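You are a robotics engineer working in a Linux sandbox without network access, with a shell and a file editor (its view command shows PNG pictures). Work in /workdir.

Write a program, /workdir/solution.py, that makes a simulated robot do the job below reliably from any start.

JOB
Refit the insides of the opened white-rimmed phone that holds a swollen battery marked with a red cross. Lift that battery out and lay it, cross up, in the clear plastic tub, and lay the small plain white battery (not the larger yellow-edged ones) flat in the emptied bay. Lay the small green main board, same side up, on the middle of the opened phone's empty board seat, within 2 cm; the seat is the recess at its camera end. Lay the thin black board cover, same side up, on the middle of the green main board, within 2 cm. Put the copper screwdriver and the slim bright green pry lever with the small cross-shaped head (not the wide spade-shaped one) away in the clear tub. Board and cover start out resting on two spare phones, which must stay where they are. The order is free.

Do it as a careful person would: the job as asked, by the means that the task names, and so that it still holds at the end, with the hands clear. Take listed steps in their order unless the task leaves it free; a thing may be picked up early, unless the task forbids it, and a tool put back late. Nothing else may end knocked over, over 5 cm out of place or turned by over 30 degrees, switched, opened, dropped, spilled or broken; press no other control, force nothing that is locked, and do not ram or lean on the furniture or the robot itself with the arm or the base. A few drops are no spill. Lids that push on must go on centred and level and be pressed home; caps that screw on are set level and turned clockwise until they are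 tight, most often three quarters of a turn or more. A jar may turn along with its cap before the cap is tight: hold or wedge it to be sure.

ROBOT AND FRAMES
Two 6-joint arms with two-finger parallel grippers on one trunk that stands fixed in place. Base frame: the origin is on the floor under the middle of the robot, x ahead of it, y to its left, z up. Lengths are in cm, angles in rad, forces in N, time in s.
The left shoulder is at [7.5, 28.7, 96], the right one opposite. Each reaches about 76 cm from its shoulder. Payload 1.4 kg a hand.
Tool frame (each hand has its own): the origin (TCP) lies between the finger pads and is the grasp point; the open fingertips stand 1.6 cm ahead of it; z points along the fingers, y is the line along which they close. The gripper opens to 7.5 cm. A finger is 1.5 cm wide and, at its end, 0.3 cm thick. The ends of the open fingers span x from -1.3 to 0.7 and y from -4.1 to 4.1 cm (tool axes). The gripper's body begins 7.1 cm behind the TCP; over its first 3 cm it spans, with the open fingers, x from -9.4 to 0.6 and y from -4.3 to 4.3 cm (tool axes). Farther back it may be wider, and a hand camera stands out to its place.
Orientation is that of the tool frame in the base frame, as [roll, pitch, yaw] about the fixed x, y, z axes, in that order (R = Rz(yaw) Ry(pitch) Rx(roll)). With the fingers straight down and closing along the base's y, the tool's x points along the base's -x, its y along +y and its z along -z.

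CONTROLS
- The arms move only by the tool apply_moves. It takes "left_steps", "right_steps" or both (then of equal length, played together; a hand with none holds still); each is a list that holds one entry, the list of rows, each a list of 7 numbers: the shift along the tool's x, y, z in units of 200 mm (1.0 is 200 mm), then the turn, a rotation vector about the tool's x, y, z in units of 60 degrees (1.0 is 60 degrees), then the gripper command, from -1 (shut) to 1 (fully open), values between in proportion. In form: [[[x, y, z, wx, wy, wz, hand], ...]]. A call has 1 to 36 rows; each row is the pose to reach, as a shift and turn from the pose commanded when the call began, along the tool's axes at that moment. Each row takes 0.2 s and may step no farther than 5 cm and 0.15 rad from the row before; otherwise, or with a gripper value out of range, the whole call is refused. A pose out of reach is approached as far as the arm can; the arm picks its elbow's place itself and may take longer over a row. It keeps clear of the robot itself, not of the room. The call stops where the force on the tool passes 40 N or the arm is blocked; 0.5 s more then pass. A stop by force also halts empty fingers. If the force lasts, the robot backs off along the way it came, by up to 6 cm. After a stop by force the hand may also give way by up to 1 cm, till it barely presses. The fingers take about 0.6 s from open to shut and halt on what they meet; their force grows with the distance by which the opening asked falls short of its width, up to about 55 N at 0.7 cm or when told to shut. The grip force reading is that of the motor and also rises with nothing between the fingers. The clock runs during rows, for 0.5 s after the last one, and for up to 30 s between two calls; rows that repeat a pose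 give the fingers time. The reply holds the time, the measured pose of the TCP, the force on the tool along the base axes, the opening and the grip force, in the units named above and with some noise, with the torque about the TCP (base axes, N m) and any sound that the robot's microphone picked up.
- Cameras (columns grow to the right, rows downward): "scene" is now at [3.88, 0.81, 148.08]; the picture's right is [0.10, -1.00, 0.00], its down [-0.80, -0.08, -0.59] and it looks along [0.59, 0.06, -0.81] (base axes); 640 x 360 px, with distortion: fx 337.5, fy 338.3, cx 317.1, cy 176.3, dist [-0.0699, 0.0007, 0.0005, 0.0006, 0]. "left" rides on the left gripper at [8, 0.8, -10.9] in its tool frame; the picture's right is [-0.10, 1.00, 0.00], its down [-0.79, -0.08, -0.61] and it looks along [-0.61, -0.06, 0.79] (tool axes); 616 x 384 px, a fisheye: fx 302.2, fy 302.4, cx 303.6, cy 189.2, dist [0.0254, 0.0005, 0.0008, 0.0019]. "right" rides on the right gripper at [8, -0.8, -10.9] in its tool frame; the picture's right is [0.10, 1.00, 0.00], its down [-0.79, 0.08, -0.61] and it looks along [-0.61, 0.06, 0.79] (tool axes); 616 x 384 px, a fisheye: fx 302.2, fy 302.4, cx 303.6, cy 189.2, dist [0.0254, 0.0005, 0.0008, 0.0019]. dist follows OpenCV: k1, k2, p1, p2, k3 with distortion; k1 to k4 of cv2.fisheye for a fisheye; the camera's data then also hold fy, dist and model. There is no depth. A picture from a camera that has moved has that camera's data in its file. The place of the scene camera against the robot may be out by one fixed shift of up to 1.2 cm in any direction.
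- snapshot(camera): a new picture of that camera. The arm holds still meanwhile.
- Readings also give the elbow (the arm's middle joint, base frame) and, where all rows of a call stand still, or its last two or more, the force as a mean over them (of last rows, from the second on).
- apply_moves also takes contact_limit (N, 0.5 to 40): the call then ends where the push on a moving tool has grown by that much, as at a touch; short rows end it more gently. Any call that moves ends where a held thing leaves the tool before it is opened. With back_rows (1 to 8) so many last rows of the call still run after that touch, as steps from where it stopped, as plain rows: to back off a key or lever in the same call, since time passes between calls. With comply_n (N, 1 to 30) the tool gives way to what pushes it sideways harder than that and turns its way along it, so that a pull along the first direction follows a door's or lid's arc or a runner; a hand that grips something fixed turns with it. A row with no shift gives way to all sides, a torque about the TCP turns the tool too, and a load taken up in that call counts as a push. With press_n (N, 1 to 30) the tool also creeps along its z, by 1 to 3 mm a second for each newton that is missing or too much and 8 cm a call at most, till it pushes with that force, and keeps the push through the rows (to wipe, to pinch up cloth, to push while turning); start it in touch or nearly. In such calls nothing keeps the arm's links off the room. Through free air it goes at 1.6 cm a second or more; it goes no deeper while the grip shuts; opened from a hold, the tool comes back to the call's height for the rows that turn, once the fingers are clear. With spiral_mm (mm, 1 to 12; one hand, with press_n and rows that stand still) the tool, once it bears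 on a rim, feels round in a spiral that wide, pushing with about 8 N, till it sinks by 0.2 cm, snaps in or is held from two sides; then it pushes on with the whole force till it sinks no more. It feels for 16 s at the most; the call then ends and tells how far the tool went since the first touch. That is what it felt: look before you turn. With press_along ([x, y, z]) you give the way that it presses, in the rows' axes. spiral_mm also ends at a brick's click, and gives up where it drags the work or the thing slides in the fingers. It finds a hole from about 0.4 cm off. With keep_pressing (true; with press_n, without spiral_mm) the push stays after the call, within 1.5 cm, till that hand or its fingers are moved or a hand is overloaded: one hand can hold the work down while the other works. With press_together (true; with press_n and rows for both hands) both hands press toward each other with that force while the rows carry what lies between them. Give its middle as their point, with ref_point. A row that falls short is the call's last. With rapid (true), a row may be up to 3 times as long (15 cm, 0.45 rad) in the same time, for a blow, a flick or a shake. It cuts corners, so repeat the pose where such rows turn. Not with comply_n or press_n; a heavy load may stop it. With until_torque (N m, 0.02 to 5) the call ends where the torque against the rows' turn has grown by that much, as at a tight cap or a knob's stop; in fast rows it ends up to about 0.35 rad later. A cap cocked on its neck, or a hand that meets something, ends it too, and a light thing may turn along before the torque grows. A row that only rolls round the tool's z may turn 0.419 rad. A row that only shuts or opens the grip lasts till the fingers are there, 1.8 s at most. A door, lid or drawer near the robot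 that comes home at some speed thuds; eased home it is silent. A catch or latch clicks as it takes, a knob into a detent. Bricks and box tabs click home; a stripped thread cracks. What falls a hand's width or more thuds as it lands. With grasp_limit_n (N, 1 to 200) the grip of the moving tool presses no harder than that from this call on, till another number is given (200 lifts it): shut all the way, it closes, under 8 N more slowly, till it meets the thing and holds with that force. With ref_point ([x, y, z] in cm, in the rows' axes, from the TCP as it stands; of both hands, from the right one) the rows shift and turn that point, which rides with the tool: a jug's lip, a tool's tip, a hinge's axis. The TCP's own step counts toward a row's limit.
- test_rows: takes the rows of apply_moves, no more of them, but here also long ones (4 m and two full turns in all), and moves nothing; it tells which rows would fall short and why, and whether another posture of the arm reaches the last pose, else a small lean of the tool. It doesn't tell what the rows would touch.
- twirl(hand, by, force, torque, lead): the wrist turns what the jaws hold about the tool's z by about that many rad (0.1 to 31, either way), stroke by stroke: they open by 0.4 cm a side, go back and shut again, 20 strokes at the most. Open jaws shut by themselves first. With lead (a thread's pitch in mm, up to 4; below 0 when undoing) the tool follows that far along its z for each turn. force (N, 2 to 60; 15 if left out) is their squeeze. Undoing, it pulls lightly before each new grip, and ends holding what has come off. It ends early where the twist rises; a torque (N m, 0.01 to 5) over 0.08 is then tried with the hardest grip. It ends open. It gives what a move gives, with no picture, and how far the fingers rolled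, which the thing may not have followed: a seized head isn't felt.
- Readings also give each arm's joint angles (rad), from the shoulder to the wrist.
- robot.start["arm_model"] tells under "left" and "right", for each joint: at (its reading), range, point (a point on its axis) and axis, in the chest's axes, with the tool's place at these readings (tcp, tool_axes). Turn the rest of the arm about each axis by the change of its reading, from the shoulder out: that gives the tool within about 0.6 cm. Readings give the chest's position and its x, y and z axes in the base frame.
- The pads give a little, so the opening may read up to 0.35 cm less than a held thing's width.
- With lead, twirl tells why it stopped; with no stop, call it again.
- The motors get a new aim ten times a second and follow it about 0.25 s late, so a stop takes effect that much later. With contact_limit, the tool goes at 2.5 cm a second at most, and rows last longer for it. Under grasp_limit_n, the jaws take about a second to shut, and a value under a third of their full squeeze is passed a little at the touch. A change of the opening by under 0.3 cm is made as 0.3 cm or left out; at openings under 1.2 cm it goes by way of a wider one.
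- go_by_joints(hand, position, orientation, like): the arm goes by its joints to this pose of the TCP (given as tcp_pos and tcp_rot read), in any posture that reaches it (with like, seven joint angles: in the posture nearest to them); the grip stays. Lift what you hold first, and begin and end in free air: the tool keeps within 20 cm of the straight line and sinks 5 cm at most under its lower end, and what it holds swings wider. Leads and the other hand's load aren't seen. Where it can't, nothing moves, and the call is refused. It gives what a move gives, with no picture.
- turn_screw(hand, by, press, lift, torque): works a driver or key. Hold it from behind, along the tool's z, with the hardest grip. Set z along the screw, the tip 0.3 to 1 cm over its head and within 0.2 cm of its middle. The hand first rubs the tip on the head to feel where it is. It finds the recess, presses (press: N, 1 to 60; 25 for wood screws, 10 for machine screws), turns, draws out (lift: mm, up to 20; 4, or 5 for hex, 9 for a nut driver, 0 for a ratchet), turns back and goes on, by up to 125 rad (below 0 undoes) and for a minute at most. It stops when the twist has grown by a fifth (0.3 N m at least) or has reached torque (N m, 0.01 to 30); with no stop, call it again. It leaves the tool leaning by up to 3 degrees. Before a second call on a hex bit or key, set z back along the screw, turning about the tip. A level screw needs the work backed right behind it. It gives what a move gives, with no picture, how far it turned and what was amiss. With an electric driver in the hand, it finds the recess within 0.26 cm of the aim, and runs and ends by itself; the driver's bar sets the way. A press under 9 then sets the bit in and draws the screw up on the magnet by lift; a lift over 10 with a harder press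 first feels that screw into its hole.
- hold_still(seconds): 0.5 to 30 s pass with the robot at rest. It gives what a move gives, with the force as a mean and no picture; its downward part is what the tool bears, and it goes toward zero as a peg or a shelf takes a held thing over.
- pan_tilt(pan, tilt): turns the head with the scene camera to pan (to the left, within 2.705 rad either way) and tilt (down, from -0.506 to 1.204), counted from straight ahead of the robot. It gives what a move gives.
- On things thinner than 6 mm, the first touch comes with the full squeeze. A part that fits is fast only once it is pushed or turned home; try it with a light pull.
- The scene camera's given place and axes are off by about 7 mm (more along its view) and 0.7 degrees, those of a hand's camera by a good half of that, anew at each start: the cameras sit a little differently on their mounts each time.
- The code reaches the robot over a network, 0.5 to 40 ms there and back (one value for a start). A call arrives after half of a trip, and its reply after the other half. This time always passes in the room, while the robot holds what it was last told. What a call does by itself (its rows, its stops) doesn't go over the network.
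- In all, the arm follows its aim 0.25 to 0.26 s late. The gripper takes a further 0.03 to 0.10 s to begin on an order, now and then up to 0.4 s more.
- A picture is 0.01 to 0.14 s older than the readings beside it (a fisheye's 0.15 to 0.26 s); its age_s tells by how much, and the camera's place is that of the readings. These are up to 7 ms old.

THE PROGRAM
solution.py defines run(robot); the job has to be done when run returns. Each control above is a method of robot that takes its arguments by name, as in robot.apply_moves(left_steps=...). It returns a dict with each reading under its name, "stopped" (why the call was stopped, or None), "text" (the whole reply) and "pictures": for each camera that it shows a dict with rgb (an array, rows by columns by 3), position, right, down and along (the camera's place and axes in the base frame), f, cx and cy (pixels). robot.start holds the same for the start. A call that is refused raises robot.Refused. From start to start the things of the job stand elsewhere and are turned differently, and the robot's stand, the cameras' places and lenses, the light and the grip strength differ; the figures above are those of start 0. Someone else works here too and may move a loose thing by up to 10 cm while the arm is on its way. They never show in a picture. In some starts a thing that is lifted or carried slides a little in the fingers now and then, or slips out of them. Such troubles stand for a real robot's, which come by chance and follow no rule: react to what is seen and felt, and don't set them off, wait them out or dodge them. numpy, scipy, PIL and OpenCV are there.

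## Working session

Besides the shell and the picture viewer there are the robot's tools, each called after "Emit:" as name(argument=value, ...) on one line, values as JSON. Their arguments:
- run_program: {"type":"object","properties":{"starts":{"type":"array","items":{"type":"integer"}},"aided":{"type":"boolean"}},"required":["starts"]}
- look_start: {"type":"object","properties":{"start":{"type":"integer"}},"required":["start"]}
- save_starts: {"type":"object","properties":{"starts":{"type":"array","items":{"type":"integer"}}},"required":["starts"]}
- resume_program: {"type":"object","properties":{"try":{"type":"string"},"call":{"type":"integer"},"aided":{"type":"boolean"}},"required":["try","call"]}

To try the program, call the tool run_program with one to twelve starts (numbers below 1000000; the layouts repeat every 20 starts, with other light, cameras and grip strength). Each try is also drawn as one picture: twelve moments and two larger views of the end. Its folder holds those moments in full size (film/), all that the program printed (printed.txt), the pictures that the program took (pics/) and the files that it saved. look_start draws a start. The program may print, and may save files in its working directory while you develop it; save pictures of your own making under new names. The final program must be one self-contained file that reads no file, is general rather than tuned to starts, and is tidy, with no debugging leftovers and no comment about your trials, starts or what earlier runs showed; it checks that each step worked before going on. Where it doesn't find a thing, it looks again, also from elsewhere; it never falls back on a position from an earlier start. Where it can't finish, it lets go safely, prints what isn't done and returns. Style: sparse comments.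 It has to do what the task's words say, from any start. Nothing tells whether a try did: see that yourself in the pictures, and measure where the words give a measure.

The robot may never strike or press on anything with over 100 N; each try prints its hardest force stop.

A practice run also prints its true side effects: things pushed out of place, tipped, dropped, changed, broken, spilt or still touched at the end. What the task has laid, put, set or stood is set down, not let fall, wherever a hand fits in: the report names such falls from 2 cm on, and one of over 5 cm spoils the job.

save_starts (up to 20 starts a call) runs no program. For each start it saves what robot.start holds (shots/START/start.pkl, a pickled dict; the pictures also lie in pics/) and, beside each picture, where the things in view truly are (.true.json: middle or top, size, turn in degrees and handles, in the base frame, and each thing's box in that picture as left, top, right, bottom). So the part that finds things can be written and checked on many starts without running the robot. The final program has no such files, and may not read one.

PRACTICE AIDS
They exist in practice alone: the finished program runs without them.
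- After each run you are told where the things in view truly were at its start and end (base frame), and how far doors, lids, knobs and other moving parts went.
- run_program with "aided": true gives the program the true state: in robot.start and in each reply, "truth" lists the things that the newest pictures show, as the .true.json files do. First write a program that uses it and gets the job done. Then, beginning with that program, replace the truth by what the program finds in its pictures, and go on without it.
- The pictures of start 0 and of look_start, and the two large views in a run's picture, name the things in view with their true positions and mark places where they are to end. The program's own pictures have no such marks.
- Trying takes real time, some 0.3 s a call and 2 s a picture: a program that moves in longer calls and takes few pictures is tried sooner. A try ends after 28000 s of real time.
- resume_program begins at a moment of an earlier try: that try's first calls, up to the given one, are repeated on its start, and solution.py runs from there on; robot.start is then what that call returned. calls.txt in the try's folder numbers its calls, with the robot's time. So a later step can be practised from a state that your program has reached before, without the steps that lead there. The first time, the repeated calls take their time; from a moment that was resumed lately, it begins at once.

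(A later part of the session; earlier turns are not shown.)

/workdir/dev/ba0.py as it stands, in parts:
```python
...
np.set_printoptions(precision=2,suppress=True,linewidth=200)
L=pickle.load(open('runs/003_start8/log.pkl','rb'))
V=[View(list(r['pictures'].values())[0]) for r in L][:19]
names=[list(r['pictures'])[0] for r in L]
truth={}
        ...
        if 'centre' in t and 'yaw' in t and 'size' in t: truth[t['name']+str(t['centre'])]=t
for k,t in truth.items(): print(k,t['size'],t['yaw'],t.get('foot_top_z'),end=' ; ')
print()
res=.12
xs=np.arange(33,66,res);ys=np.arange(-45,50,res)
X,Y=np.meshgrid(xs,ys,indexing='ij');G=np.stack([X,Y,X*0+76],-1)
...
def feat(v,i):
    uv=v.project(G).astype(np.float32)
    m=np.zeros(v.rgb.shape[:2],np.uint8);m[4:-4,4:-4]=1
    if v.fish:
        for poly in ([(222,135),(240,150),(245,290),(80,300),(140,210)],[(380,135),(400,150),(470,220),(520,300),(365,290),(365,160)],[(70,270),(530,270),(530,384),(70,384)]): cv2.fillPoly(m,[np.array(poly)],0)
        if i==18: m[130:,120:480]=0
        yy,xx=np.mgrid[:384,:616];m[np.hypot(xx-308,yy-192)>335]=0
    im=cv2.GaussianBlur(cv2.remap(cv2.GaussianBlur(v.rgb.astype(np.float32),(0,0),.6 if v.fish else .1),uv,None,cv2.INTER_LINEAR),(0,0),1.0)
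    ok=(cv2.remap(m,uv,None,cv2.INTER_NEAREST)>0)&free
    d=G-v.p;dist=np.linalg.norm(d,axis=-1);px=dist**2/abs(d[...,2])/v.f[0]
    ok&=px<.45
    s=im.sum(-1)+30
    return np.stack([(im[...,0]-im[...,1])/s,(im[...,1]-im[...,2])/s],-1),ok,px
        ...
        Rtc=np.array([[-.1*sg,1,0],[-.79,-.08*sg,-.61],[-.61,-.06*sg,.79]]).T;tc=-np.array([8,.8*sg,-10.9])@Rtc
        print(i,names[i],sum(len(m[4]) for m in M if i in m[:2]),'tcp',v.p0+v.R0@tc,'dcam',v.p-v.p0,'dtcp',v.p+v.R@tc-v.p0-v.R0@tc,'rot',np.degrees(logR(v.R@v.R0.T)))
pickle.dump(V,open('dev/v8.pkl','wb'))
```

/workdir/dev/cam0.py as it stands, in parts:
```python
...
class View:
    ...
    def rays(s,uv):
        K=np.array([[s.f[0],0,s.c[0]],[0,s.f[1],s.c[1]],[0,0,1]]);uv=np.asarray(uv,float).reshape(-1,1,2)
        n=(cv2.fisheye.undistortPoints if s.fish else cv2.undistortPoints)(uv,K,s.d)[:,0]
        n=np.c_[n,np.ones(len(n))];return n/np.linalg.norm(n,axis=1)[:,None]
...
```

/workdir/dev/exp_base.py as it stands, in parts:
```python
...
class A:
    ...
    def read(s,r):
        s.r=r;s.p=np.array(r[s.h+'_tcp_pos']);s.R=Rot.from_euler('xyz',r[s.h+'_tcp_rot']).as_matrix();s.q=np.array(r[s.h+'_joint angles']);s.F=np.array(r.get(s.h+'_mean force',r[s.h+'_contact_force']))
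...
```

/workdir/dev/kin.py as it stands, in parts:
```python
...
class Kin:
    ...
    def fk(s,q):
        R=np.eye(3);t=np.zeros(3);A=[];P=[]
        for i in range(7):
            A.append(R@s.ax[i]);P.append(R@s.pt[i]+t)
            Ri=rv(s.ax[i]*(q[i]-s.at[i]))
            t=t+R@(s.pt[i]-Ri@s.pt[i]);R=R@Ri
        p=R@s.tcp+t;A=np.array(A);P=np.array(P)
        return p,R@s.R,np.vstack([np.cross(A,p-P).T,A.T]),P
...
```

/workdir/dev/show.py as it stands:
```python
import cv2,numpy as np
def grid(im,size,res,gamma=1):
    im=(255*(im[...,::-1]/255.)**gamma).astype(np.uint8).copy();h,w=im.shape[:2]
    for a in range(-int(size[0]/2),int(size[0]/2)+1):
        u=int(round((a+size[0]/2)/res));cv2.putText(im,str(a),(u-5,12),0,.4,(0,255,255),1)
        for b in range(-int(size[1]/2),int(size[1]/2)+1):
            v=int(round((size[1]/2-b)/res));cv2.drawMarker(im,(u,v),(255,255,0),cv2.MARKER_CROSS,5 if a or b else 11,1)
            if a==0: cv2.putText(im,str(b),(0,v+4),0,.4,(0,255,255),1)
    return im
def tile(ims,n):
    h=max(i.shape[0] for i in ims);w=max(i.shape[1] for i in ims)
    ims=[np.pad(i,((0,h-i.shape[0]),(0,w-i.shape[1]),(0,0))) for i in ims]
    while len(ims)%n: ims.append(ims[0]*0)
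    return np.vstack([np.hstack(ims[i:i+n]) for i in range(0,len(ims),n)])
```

```bash
cd /workdir && grep -h "^stopped" runs/005_start1/out.txt; python3 - <<'E'
s=open('dev/ba0.py').read()
s=s.replace("'runs/003_start8/log.pkl'","sys.argv[1]+'/log.pkl'").replace("[:19]","").replace("        if i==18: m[130:,120:480]=0\n","")
s=s.replace("for k,t in truth.items(): print(k,t['size'],t['yaw'],t.get('foot_top_z'),end=' ; ')","ph=[t for t in truth.values() if t['name']=='opened phone'][0]['centre']")
s=s.replace("xs=np.arange(33,66,res);ys=np.arange(-45,50,res)","xs=np.arange(-13,20,res)+ph[0];ys=np.arange(-45,55,res)+ph[1]")
s=s.replace("'dev/v8.pkl'","sys.argv[1]+'/v.pkl'").replace("print(i,names[i],","print(i,L[i].get('tag'),").replace(",'dcam',v.p-v.p0","").replace("'tcp',v.p0+v.R0@tc","'z',round((v.p0+v.R0@tc)[2],2)")
open('dev/ba1.py','w').write(s)
E
export OMP_NUM_THREADS=1 OPENBLAS_NUM_THREADS=1
for s in 1 0 6; do python3 dev/ba1.py runs/005_start$s | sed 's/  */ /g' > /tmp/ba$s.txt & done; wait; paste /tmp/ba1.txt /tmp/ba0.txt /tmp/ba6.txt | sed 's/dtcp//g; s/rot//g'
cat > /tmp/a.py <<'E'
import sys;sys.path.insert(0,'dev')
from kin import *
import pickle,re
np.set_printoptions(precision=1,suppress=True,linewidth=200)
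out=[]
for s in (1,0,6):
    d=pickle.load(open(f'shots/{s}/start.pkl','rb'));k=Kin(d['arm_model']['right'],np.array(d['chest position']))
    L=pickle.load(open(f'runs/005_start{s}/log.pkl','rb'));q=np.array(L[3]['read']['right_joint angles']);J=np.delete(k.fk(q)[2],2,1)
    o=[]
    for l in open(f'runs/005_start{s}/out.txt'):
        if l.startswith('step'):
            a=[np.array(x.split(),float) for x in re.findall(r'\[([^\]]+)\]',l)]
            if not o:p0=a[0]
            o.append(np.r_[np.linalg.solve(J,np.r_[a[0]-p0,0,0,0])[:4],np.linalg.solve(J,np.r_[a[1],np.radians(a[2])])]*1000)
    out.append(np.array(o))
for i in range(0,36): print(' | '.join(' '.join('%.0f'%x for x in o[i,:4])+' : '+' '.join('%.0f'%x for x in o[i,4:]) for o in out))
E
python3 /tmp/a.py
```

```text
stopped in row 3 (left hand): the force on the tool changed by as much as was asked; the commanded pose now lies on the row's line, as far along as the tool got
		
0 10 0.1737738795138228	0 204 0.19742667988733126	0 176 0.1508109302940801
1 17 0.25943098903019673	1 194 0.1293816779148051	1 130 0.11566757709390282
2 574 0.034115133405642074	2 1685 0.05419069108674705	2 1286 0.0860916685042592
3 819 0.02975176187063856	3 1969 0.04429610734418125	3 1551 0.05117183123056932
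0 None 18 z 135.59  [-0.13 0.08 -0.29]  [-0.04 0.82 0.26]	0 None 124 z 135.6  [ 0.19 0.18 -0.51]  [-0.5 -0.1 0.03]	0 None 151 z 135.58  [ 0.26 0.15 -0.37]  [-0.9 0.9 -0.4]
1 over 27 z 90.7  [ 0.46 -1.26 -1.14]  [ 0.46 -2.38 -0.55]	1 over 44 z 90.97  [-0.67 0.1 1.08]  [-3.69 0.63 0.57]	1 over 19 z 90.77  [-0.66 -0.42 -0.38]  [ 0.53 0.13 -0.57]
2 old 48 z 84.37  [ 0.17 -0.54 0.16]  [-0.85 1.21 -0.84]	2 old 121 z 84.21  [-0.11 -0.64 -0.55]  [-1.97 -1.67 2.13]	2 old 101 z 84.28  [-0.87 -0.19 0.73]  [-0.97 0.36 -1.08]
3 old 39 z 81.2  [ 0.14 -0.6 0.26]  [-1.01 1.06 -0.79]	3 old 109 z 80.78  [-0.26 -0.51 -0.52]  [-1.92 -1.79 2.46]	3 old 77 z 80.09  [-0.69 -0.12 0.64]  [-1.06 -0.51 -0.4 ]
4 step 47 z 80.82  [-0.03 -0.4 0.21]  [-0.83 1.1 -0.53]	4 step 120 z 80.81  [-0.27 -0.44 -0.49]  [-1.94 -1.77 2.4 ]	4 step 86 z 80.83  [-0.75 -0.15 0.38]  [-0.5 -0.03 -0.45]
5 step 33 z 79.62  [ 0.18 -0.69 0.18]  [-1.04 1.27 -0.66]	5 step 40 z 79.48  [0.43 1.07 0.37]  [-0.09 2.02 -4.57]	5 step 77 z 79.49  [-0.69 -0.12 0.5 ]  [-1.38 -0.39 -0.63]
6 step 39 z 80.84  [ 0.14 -0.74 0.3 ]  [-0.88 1.21 -0.67]	6 step 113 z 80.86  [-0.13 -0.71 -0.53]  [-1.92 -1.84 2.11]	6 step 81 z 80.72  [-0.82 -0.35 0.45]  [-0.73 0.01 -1.01]
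7 step 34 z 79.53  [-0.02 -0.56 0.24]  [-1.13 1.12 -0.49]	7 step 41 z 79.39  [0.22 1.34 0.48]  [-0.21 1.96 -4.81]	7 step 77 z 79.56  [-0.7 0.12 0.51]  [-1.57 -0.47 -0.52]
8 step 38 z 80.02  [ 0.02 -0.58 0.28]  [-1.13 1. -0.48]	8 step 112 z 80.71  [-0.26 -0.51 -0.58]  [-1.92 -1.76 2.45]	8 step 77 z 80.05  [-0.67 0.05 0.46]  [-1.55 -0.39 -0.49]
9 step 35 z 79.93  [ 0.1 -0.57 0.14]  [-0.75 1.25 -0.48]	9 step 84 z 79.89  [-0.25 -0.55 -0.57]  [-1.85 -1.79 2.6 ]	9 step 72 z 79.7  [-0.71 -0.08 0.6 ]  [-1.09 -0.6 -0.51]
10 driver 32 z 82.66  [ 0.57 1.31 -0.2 ]  [-1.7 -1.27 -1.3 ]	10 driver 2 z 82.64  [ 0.05 -0.1 0.09]  [ 0.03 -0.05 -0.07]	10 driver 40 z 82.42  [-0.63 -0.6 0.61]  [-0.88 -0.23 -0.11]
11 driver 32 z 81.24  [ 0.74 1.44 -0.08]  [-1.38 -1.35 -1.26]	11 driver 2 z 80.49  [-0.04 0.09 -0.1 ]  [-0.07 0.04 0.07]	11 driver 13 z 81.2  [-0.55 -0.56 0.14]  [ 0.16 0.19 -0.13]
12 pry 25 z 81.86  [ 0.5 -1.42 -0.2 ]  [-0.93 -1.13 -1.74]	12 pry 13 z 81.5  [ 0.83 -0.12 -0.4 ]  [-5.28 -2.07 3.58]	12 pry 4 z 81.61  [-0.81 -0.37 -0.16]  [-0.4 0.62 0.73]
13 pry 25 z 81.21  [ 0.54 -1.31 -0.19]  [-0.56 -1.28 -1.68]	13 pry 13 z 80.85  [ 0.83 -0.08 -0.36]  [-5.26 -2.12 3.47]	13 pry 4 z 81.01  [-0.82 -0.32 -0.17]  [-0.39 0.55 0.78]
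14 new 0 z 83.76  [ 0. -0. -0.]  [0. 0. 0.]	14 new 0 z 84.47  [ 0. -0. 0.]  [0. 0. 0.]	14 new 0 z 83.56  [-0. 0. -0.]  [0. 0. 0.]
15 new 0 z 80.35  [0. 0. 0.]  [0. 0. 0.]	15 new 0 z 80.79  [-0. -0. 0.]  [0. 0. 0.]	15 new 0 z 80.35  [-0. 0. 0.]  [0. 0. 0.]
16 tub 0 z 84.81  [0. 0. 0.]  [0. 0. 0.]	16 tub 78 z 85.06  [ 0.12 -0.21 -0.63]  [-1.95 -1.13 2.12]	16 tub 0 z 85.02  [ 0. -0. 0.]  [0. 0. 0.]
17 over 126 z 90.58  [ 0.32 0.62 -0.13]  [0.1 0.98 0.2 ]	17 over 288 z 90.53  [-0.53 -0.74 -0. ]  [0.71 1.12 1.73]	17 over 254 z 90.78  [-1.01 -0.55 -0.54]  [0.56 1.04 3.54]
18 board 16 z 84.39  [ 0.07 0.49 -0.78]  [-1.05 0.23 0.23]	18 board 214 z 84.6  [-1.02 -0.58 -0.09]  [0.59 0.93 1.07]	18 board 142 z 83.85  [-1.22 -1.24 -0.34]  [-0.6 0.9 3.4]
19 board 15 z 81.12  [ 0.08 0.35 -0.49]  [-0.67 0.12 0.29]	19 board 183 z 81.09  [-1.05 -0.86 -0.03]  [0.57 0.7 1.12]	19 board 155 z 79.7  [-1.34 -1.25 -0.74]  [-0.31 0.97 3.44]
20 cover 78 z 83.77  [ 0.09 0.19 -0.13]  [ 0.74 0.77 -0.32]	20 cover 86 z 84.37  [-0.5 -0.98 0.03]  [0.78 0.59 1.01]	20 cover 95 z 83.33  [-1.06 -0.68 -0.56]  [1.16 0.55 3.26]
21 cover 52 z 80.92  [ 0.05 0.11 -0.01]  [ 1.1 0.67 -0.26]	21 cover 47 z 80.15  [-0.47 -0.84 0.03]  [0.73 0.53 0.89]	21 cover 78 z 81.22  [-1.05 -0.71 -0.47]  [1.15 0.62 3.37]
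22 touch 59 z 80.26  [-0.81 -0.19 1.49]  [ 0.9 -1.1 -1.98]	22 touch 264 z 80.34  [-0.92 -1.2 0.15]  [-0.15 0.97 0.75]	22 touch 214 z 80.49  [-1.24 -1.12 -0.39]  [0.28 0.75 2.61]
23 touch 59 z 79.48  [-0.79 -0.2 1.46]  [ 0.92 -0.94 -2.02]	23 touch 268 z 79.29  [-0.94 -1.23 0.17]  [-0.09 1.04 0.71]	23 touch 214 z 79.75  [-1.27 -1.09 -0.4 ]  [0.3 0.87 2.69]
24 down 60 z 78.96  [-0.78 -0.2 1.43]  [ 0.91 -0.86 -1.97]	24 down 237 z 78.28  [-0.94 -1.25 0.18]  [-0.02 1.12 0.7 ]	24 down 190 z 79.14  [-1.3 -0.99 -0.37]  [0.34 0.82 2.78]
25 down 60 z 78.35  [-0.78 -0.21 1.39]  [ 0.93 -0.82 -2.02]	25 down 201 z 77.8  [-0.94 -1.24 0.21]  [-0.02 1.12 0.72]	25 down 161 z 78.5  [-1.3 -1.03 -0.37]  [0.34 0.76 2.72]
26 down 135 z 77.77  [-0.76 -0.44 -0.04]  [-0.08 1.11 -0.39]	26 down 201 z 77.77  [-0.93 -1.17 0.24]  [-0.03 1.12 0.79]	26 down 157 z 77.89  [-1.31 -1.04 -0.37]  [0.41 0.74 2.71]
27 down 132 z 77.64  [-0.79 -0.44 -0.01]  [-0.07 1.12 -0.38]	27 down 202 z 77.74  [-0.91 -1.21 0.26]  [-0.05 1.1 0.77]	27 down 157 z 77.8  [-1.34 -1.04 -0.35]  [0.37 0.76 2.72]
28 down 132 z 77.6  [-0.79 -0.42 0.03]  [-0.08 1.13 -0.34]	28 down 202 z 77.67  [-0.91 -1.14 0.31]  [-0.07 1.08 0.82]	28 down 157 z 77.76  [-1.34 -1.02 -0.32]  [0.36 0.75 2.74]
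29 up 121 z 78.44  [-0.69 -0.4 -0.16]  [-0.28 1.06 -0.41]	29 up 265 z 79.6  [-0.91 -1.07 0.2 ]  [-0.18 1.02 0.86]	29 up 119 z 78.29  [-1.29 -1.02 -0.44]  [0.43 0.68 2.69]
30 contact 121 z 78.41  [-0.68 -0.46 -0.11]  [-0.33 1.04 -0.47]	30 contact 264 z 79.74  [-1.01 -1.13 0.1 ]  [-0.14 1.23 0.81]	30 contact 130 z 78.22  [-1.28 -1. -0.38]  [0.37 0.63 2.7 ]Traceback (most recent call last):
  File "/tmp/a.py", line 12, in <module>
    a=[np.array(x.split(),float) for x in re.findall(r'\[([^\]]+)\]',l)]
       ~~~~~~~~^^^^^^^^^^^^^^^^^
ValueError: could not convert string to float: '"right'
```

```bash
cd /workdir && grep -h '"right' runs/005_start*/out.txt | cut -c1-330 | head -3; grep -ho '\[["'"'"'].*' runs/005_start*/out.txt | cut -c1-80 | sort | uniq -c | head; sed -i "s/re.findall(r'\\\\\[(\[^\\\\\]\]+)\\\\\]',l)/&[:3]/" /tmp/a.py; python3 /tmp/a.py
```

```text
step r [55.1 -0.1 80.3] [-0.16  0.11  0.48] [ 0.3 -0.8  0. ] F [-1.5 -0.6  0.3] fk 0.05 None ["right hand out of reach, approached as far as the arm canrow 1 (row 1: the arm can't take that pose from this posture; short by 0.3 cm and 0.0 rad)"]
step r [49.9 -0.1 80.3] [-0.28  0.09  0.49] [ 0.  -0.8  0.2] F [-0.3  0.3  0.6] fk 0.02 None ["right hand out of reach, approached as far as the arm canrow 1 (row 1: the arm can't take that pose from this posture; short by 0.5 cm and 0.0 rad)"]
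      1 ["left hand out of reach, approached as far as the arm canrow 1 (row 1: the arm 
      2 ["right hand out of reach, approached as far as the arm canrow 1 (row 1: the arm
      1 ["stopped in row 2 (left hand)the force on the tool changed by as much as was as
      2 ["stopped in row 3 (left hand)the force on the tool changed by as much as was as
-0 -0 -0 0 : 1 -15 3 2 -0 -1 | 0 -0 -0 0 : -1 -11 6 -3 2 -3 | 0 -0 -0 0 : 3 -2 12 -4 9 -2
-1 6 -12 6 : 1 -21 17 -6 -0 1 | -1 12 -24 12 : 1 -26 34 -18 4 -2 | -1 34 -70 35 : 4 -29 41 -25 9 -1
-3 12 -24 12 : 2 -20 19 -9 -0 2 | -2 24 -48 24 : 2 -27 33 -18 3 -1 | -2 69 -140 71 : 4 -58 98 -52 8 -1
-4 18 -36 17 : 2 -17 12 -6 1 4 | -3 36 -73 36 : 3 -28 38 -23 4 -0 | -3 103 -209 106 : 5 -99 181 -94 8 0
-7 30 -59 29 : 2 -19 15 -8 -0 6 | -5 61 -121 59 : 2 -35 54 -33 4 1 | -5 172 -349 177 : 7 -168 321 -164 8 2
-9 42 -83 41 : 4 -13 6 -2 -0 8 | -7 85 -169 83 : 4 -59 102 -57 4 3 | -7 241 -488 247 : 7 -243 473 -244 8 6
-8 36 -71 35 : 4 -10 3 -4 1 7 | -6 73 -145 71 : 4 -48 77 -42 4 2 | -6 206 -419 212 : 6 -205 395 -205 9 5
-7 30 -59 29 : 3 -1 -15 6 -0 5 | -5 61 -121 59 : 3 -25 76 -38 5 2 | -5 172 -349 177 : 6 -177 338 -176 9 4
-5 24 -47 23 : 2 5 -1 3 -1 4 | -4 48 -97 48 : 2 -30 92 -46 3 -1 | -4 137 -279 141 : 5 -121 285 -141 8 2
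-4 18 -36 17 : 2 6 10 -4 1 4 | -3 36 -73 36 : 1 -29 91 -45 3 -2 | -3 103 -209 106 : 3 -155 348 -174 9 2
-1 6 -12 6 : 1 16 -4 3 1 1 | -1 12 -24 12 : 0 -26 85 -42 2 -2 | -1 34 -70 35 : 3 -146 331 -172 7 -2
1 -6 12 -6 : -1 16 -3 2 -1 -3 | 1 -12 24 -12 : -0 -45 122 -61 3 -3 | 1 -34 70 -35 : 2 -164 367 -187 8 -3
3 -0 1 -0 : -2 10 11 -5 -1 -4 | 3 -4 8 -3 : -1 -46 111 -56 1 -8 | 3 -11 21 -11 : 1 -189 413 -209 8 -4
4 5 -10 5 : -2 8 15 -6 1 -4 | 4 4 -9 5 : -1 -52 117 -60 2 -6 | 4 13 -27 14 : 0 -217 470 -239 7 -4
6 11 -21 10 : -2 1 22 -10 0 -4 | 6 13 -26 14 : -2 -61 119 -64 1 -5 | 6 37 -75 39 : -1 -186 379 -193 7 -5
7 16 -32 16 : -3 -1 12 -5 0 -5 | 7 21 -42 23 : -3 -62 110 -60 1 -6 | 7 61 -124 64 : 1 -209 425 -215 7 -4
10 27 -54 26 : -5 -15 13 -9 1 -7 | 10 38 -75 40 : -5 -68 121 -68 -2 -8 | 10 109 -221 113 : -0 -206 400 -203 7 -5
13 39 -76 37 : -5 -15 7 -3 -0 -6 | 13 54 -109 57 : -3 -71 124 -69 -1 -7 | 13 156 -318 163 : 1 -239 470 -242 6 -4
11 33 -65 32 : -3 -12 2 -2 -1 -5 | 12 46 -92 48 : -2 -59 101 -58 -1 -5 | 12 133 -269 138 : 2 -217 425 -218 7 -3
10 27 -54 26 : -2 -7 -2 -0 -0 -4 | 10 38 -75 40 : -0 -53 116 -65 -0 -4 | 10 109 -221 113 : 2 -202 409 -211 7 -2
8 22 -43 21 : -1 0 -9 4 -0 -3 | 9 29 -59 31 : 1 -42 108 -56 2 -1 | 9 85 -172 88 : 3 -171 349 -180 7 -2
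7 16 -32 16 : -0 4 5 -2 0 -0 | 7 21 -42 23 : 0 -43 118 -61 2 -0 | 7 61 -124 64 : 3 -164 346 -179 7 1
4 5 -10 5 : 2 15 -6 4 1 2 | 4 4 -9 5 : 3 -44 122 -61 2 1 | 4 13 -27 14 : 4 -146 325 -165 4 4
1 -6 12 -6 : 3 16 3 -1 1 4 | 1 -12 24 -12 : 4 -33 101 -51 3 3 | 1 -34 70 -35 : 5 -136 308 -156 5 6
1 -7 9 -2 : 2 7 16 -7 -1 4 | 1 -12 19 -7 : 5 -34 103 -52 4 4 | 1 -29 55 -26 : 5 -133 305 -155 5 6
1 -7 6 1 : 2 8 19 -8 -0 4 | 1 -11 14 -3 : 5 -35 108 -56 4 4 | 1 -24 41 -17 : 4 -144 329 -168 4 6
1 -8 3 5 : 1 9 20 -10 -0 3 | 1 -10 9 2 : 5 -34 102 -51 4 4 | 1 -19 27 -8 : 4 -150 335 -172 5 5
1 -8 -0 8 : 2 10 19 -11 -0 4 | 1 -10 4 6 : 4 -33 100 -55 2 3 | 1 -14 13 2 : 3 -121 274 -140 5 5
1 -9 -6 15 : 2 10 24 -12 1 4 | 1 -9 -6 15 : 3 -37 97 -55 3 4 | 1 -4 -16 20 : 3 -137 314 -164 5 5
1 -10 -12 22 : 2 9 30 -18 -0 4 | 1 -8 -17 24 : 4 -36 89 -48 4 5 | 1 6 -45 39 : 3 -161 371 -189 4 4
1 -10 -9 19 : 2 10 15 -10 -1 4 | 1 -8 -12 20 : 3 -34 83 -45 4 4 | 1 1 -30 29 : 3 -156 356 -180 4 4
1 -9 -6 15 : 2 10 11 -5 -1 4 | 1 -9 -6 15 : 3 -34 78 -40 4 4 | 1 -4 -16 20 : 3 -147 334 -168 6 6
1 -9 -3 12 : 2 9 10 -4 1 4 | 1 -9 -1 11 : 3 -39 98 -49 4 4 | 1 -9 -2 11 : 3 -142 318 -158 6 6
1 -8 -0 8 : 2 9 5 1 1 4 | 1 -10 4 6 : 4 -37 91 -44 4 5 | 1 -14 13 2 : 3 -157 349 -175 5 5
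1 -7 6 1 : 2 7 2 -0 -1 4 | 1 -11 14 -3 : 3 -32 78 -39 2 2 | 1 -24 41 -17 : 3 -162 353 -180 4 4
1 -6 12 -6 : 3 6 5 -1 0 4 | 1 -12 24 -12 : 3 -40 97 -49 2 2 | 1 -34 70 -35 : 3 -159 348 -176 4 4
```

```bash
cd /workdir && cat > /tmp/a.py <<'E'
import sys;sys.path.insert(0,'dev')
from cam0 import *
import pickle
np.set_printoptions(precision=2,suppress=True,linewidth=200)
def toolview(d,h):
    v=View(d['pictures'][h]);R=Rot.from_euler('xyz',d[h+'_tcp_rot']).as_matrix();v.p=R.T@(v.p-d[h+'_tcp_pos']);v.R=R.T@v.R;return v
D=[pickle.load(open(f'shots/{s}/start.pkl','rb')) for s in range(20)]
for h in('left','right'):
    vs=[toolview(d,h) for d in D]
    print(h,np.mean([v.p for v in vs],0),np.std([v.p for v in vs],0),np.mean([v.R for v in vs],0).round(4).tolist(),np.std([v.R for v in vs],0).max())
v=toolview(D[8],'left')
def bp(uv,ax,val):
    d=v.rays(uv)[0]@v.R.T;return v.p+d*(val-v.p[ax])/d[ax]
def tri(a,b,dy):
    da,db=v.rays(a)[0]@v.R.T,v.rays(b)[0]@v.R.T
    t=np.linalg.lstsq(np.c_[da,-db],[0,dy,0],rcond=None)[0];return v.p+da*t[0],v.p+db*t[1]
print('tipL',tri((297.5-.8,153),(255.3,157),1.875),tri((297.5-.8,153),(219.2,160.5),3.75))
print('tipR',tri((297.5+.8,153),(341,150),-1.875),tri((297.5+.8,153),(379.3,147),-3.75))
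for uv in[(297.5,153),(282.5,188.75),(313,187.5),(218,276.25),(370.75,266.25),(250,235),(365,254)]: print(uv,bp(uv,0,.6))
L=pickle.load(open('runs/003_start8/log.pkl','rb'))
from show import *
ims=[]
for s in range(20):
  for h in('left','right'):
    im=D[s]['pictures'][h]['rgb'];ims.append(cv2.resize((255*(np.hstack([im[125:195,200:250],im[125:195,360:410]])[...,::-1]/255.)**.6).astype(np.uint8),None,fx=2,fy=2,interpolation=cv2.INTER_CUBIC))
cv2.imwrite('pics/m.png',tile(ims,8))
E
python3 /tmp/a.py; python3 -c "
import cv2,numpy as np
ims=[cv2.resize((255*(cv2.imread(f'shots/{s}/pics/000_{c}.png')[130:384,a:a+150]/255.)**.55).astype(np.uint8),None,fx=2.5,fy=2.5,interpolation=cv2.INTER_CUBIC) for s,c,a in ((15,'left',0),(0,'left',0),(18,'right',466),(9,'right',466))]
cv2.imwrite('pics/m2.png',np.hstack(ims))"
```

```text
left [  8.02   0.79 -10.93] [0.06 0.03 0.02] [[-0.0971, -0.7868, -0.6095], [0.9953, -0.0766, -0.0597], [0.0003, -0.6124, 0.7906]] 0.0011125049165405605
right [  7.99  -0.79 -10.88] [0.05 0.03 0.06] [[0.0977, -0.7868, -0.6094], [0.9952, 0.0773, 0.0597], [0.0001, -0.6123, 0.7906]] 0.0011875966182192169
tipL (array([ 1.26, -0.19,  0.56]), array([ 1.25, -2.07,  0.56])) (array([ 0.96, -0.23,  1.06]), array([ 0.96, -3.98,  1.06]))
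tipR (array([ 1.31, -0.11,  0.46]), array([1.29, 1.76, 0.45])) (array([ 1.  , -0.15,  0.99]), array([0.99, 3.6 , 0.99]))
(297.5, 153) [ 0.6  -0.25  1.67]
(282.5, 188.75) [ 0.6  -0.82 -1.1 ]
(313, 187.5) [ 0.6   0.44 -1.17]
(218, 276.25) [ 0.6  -2.68 -5.42]
(370.75, 266.25) [ 0.6   2.12 -5.34]
(250, 235) [ 0.6  -1.84 -3.64]
(365, 254) [ 0.6   2.01 -4.83]
```

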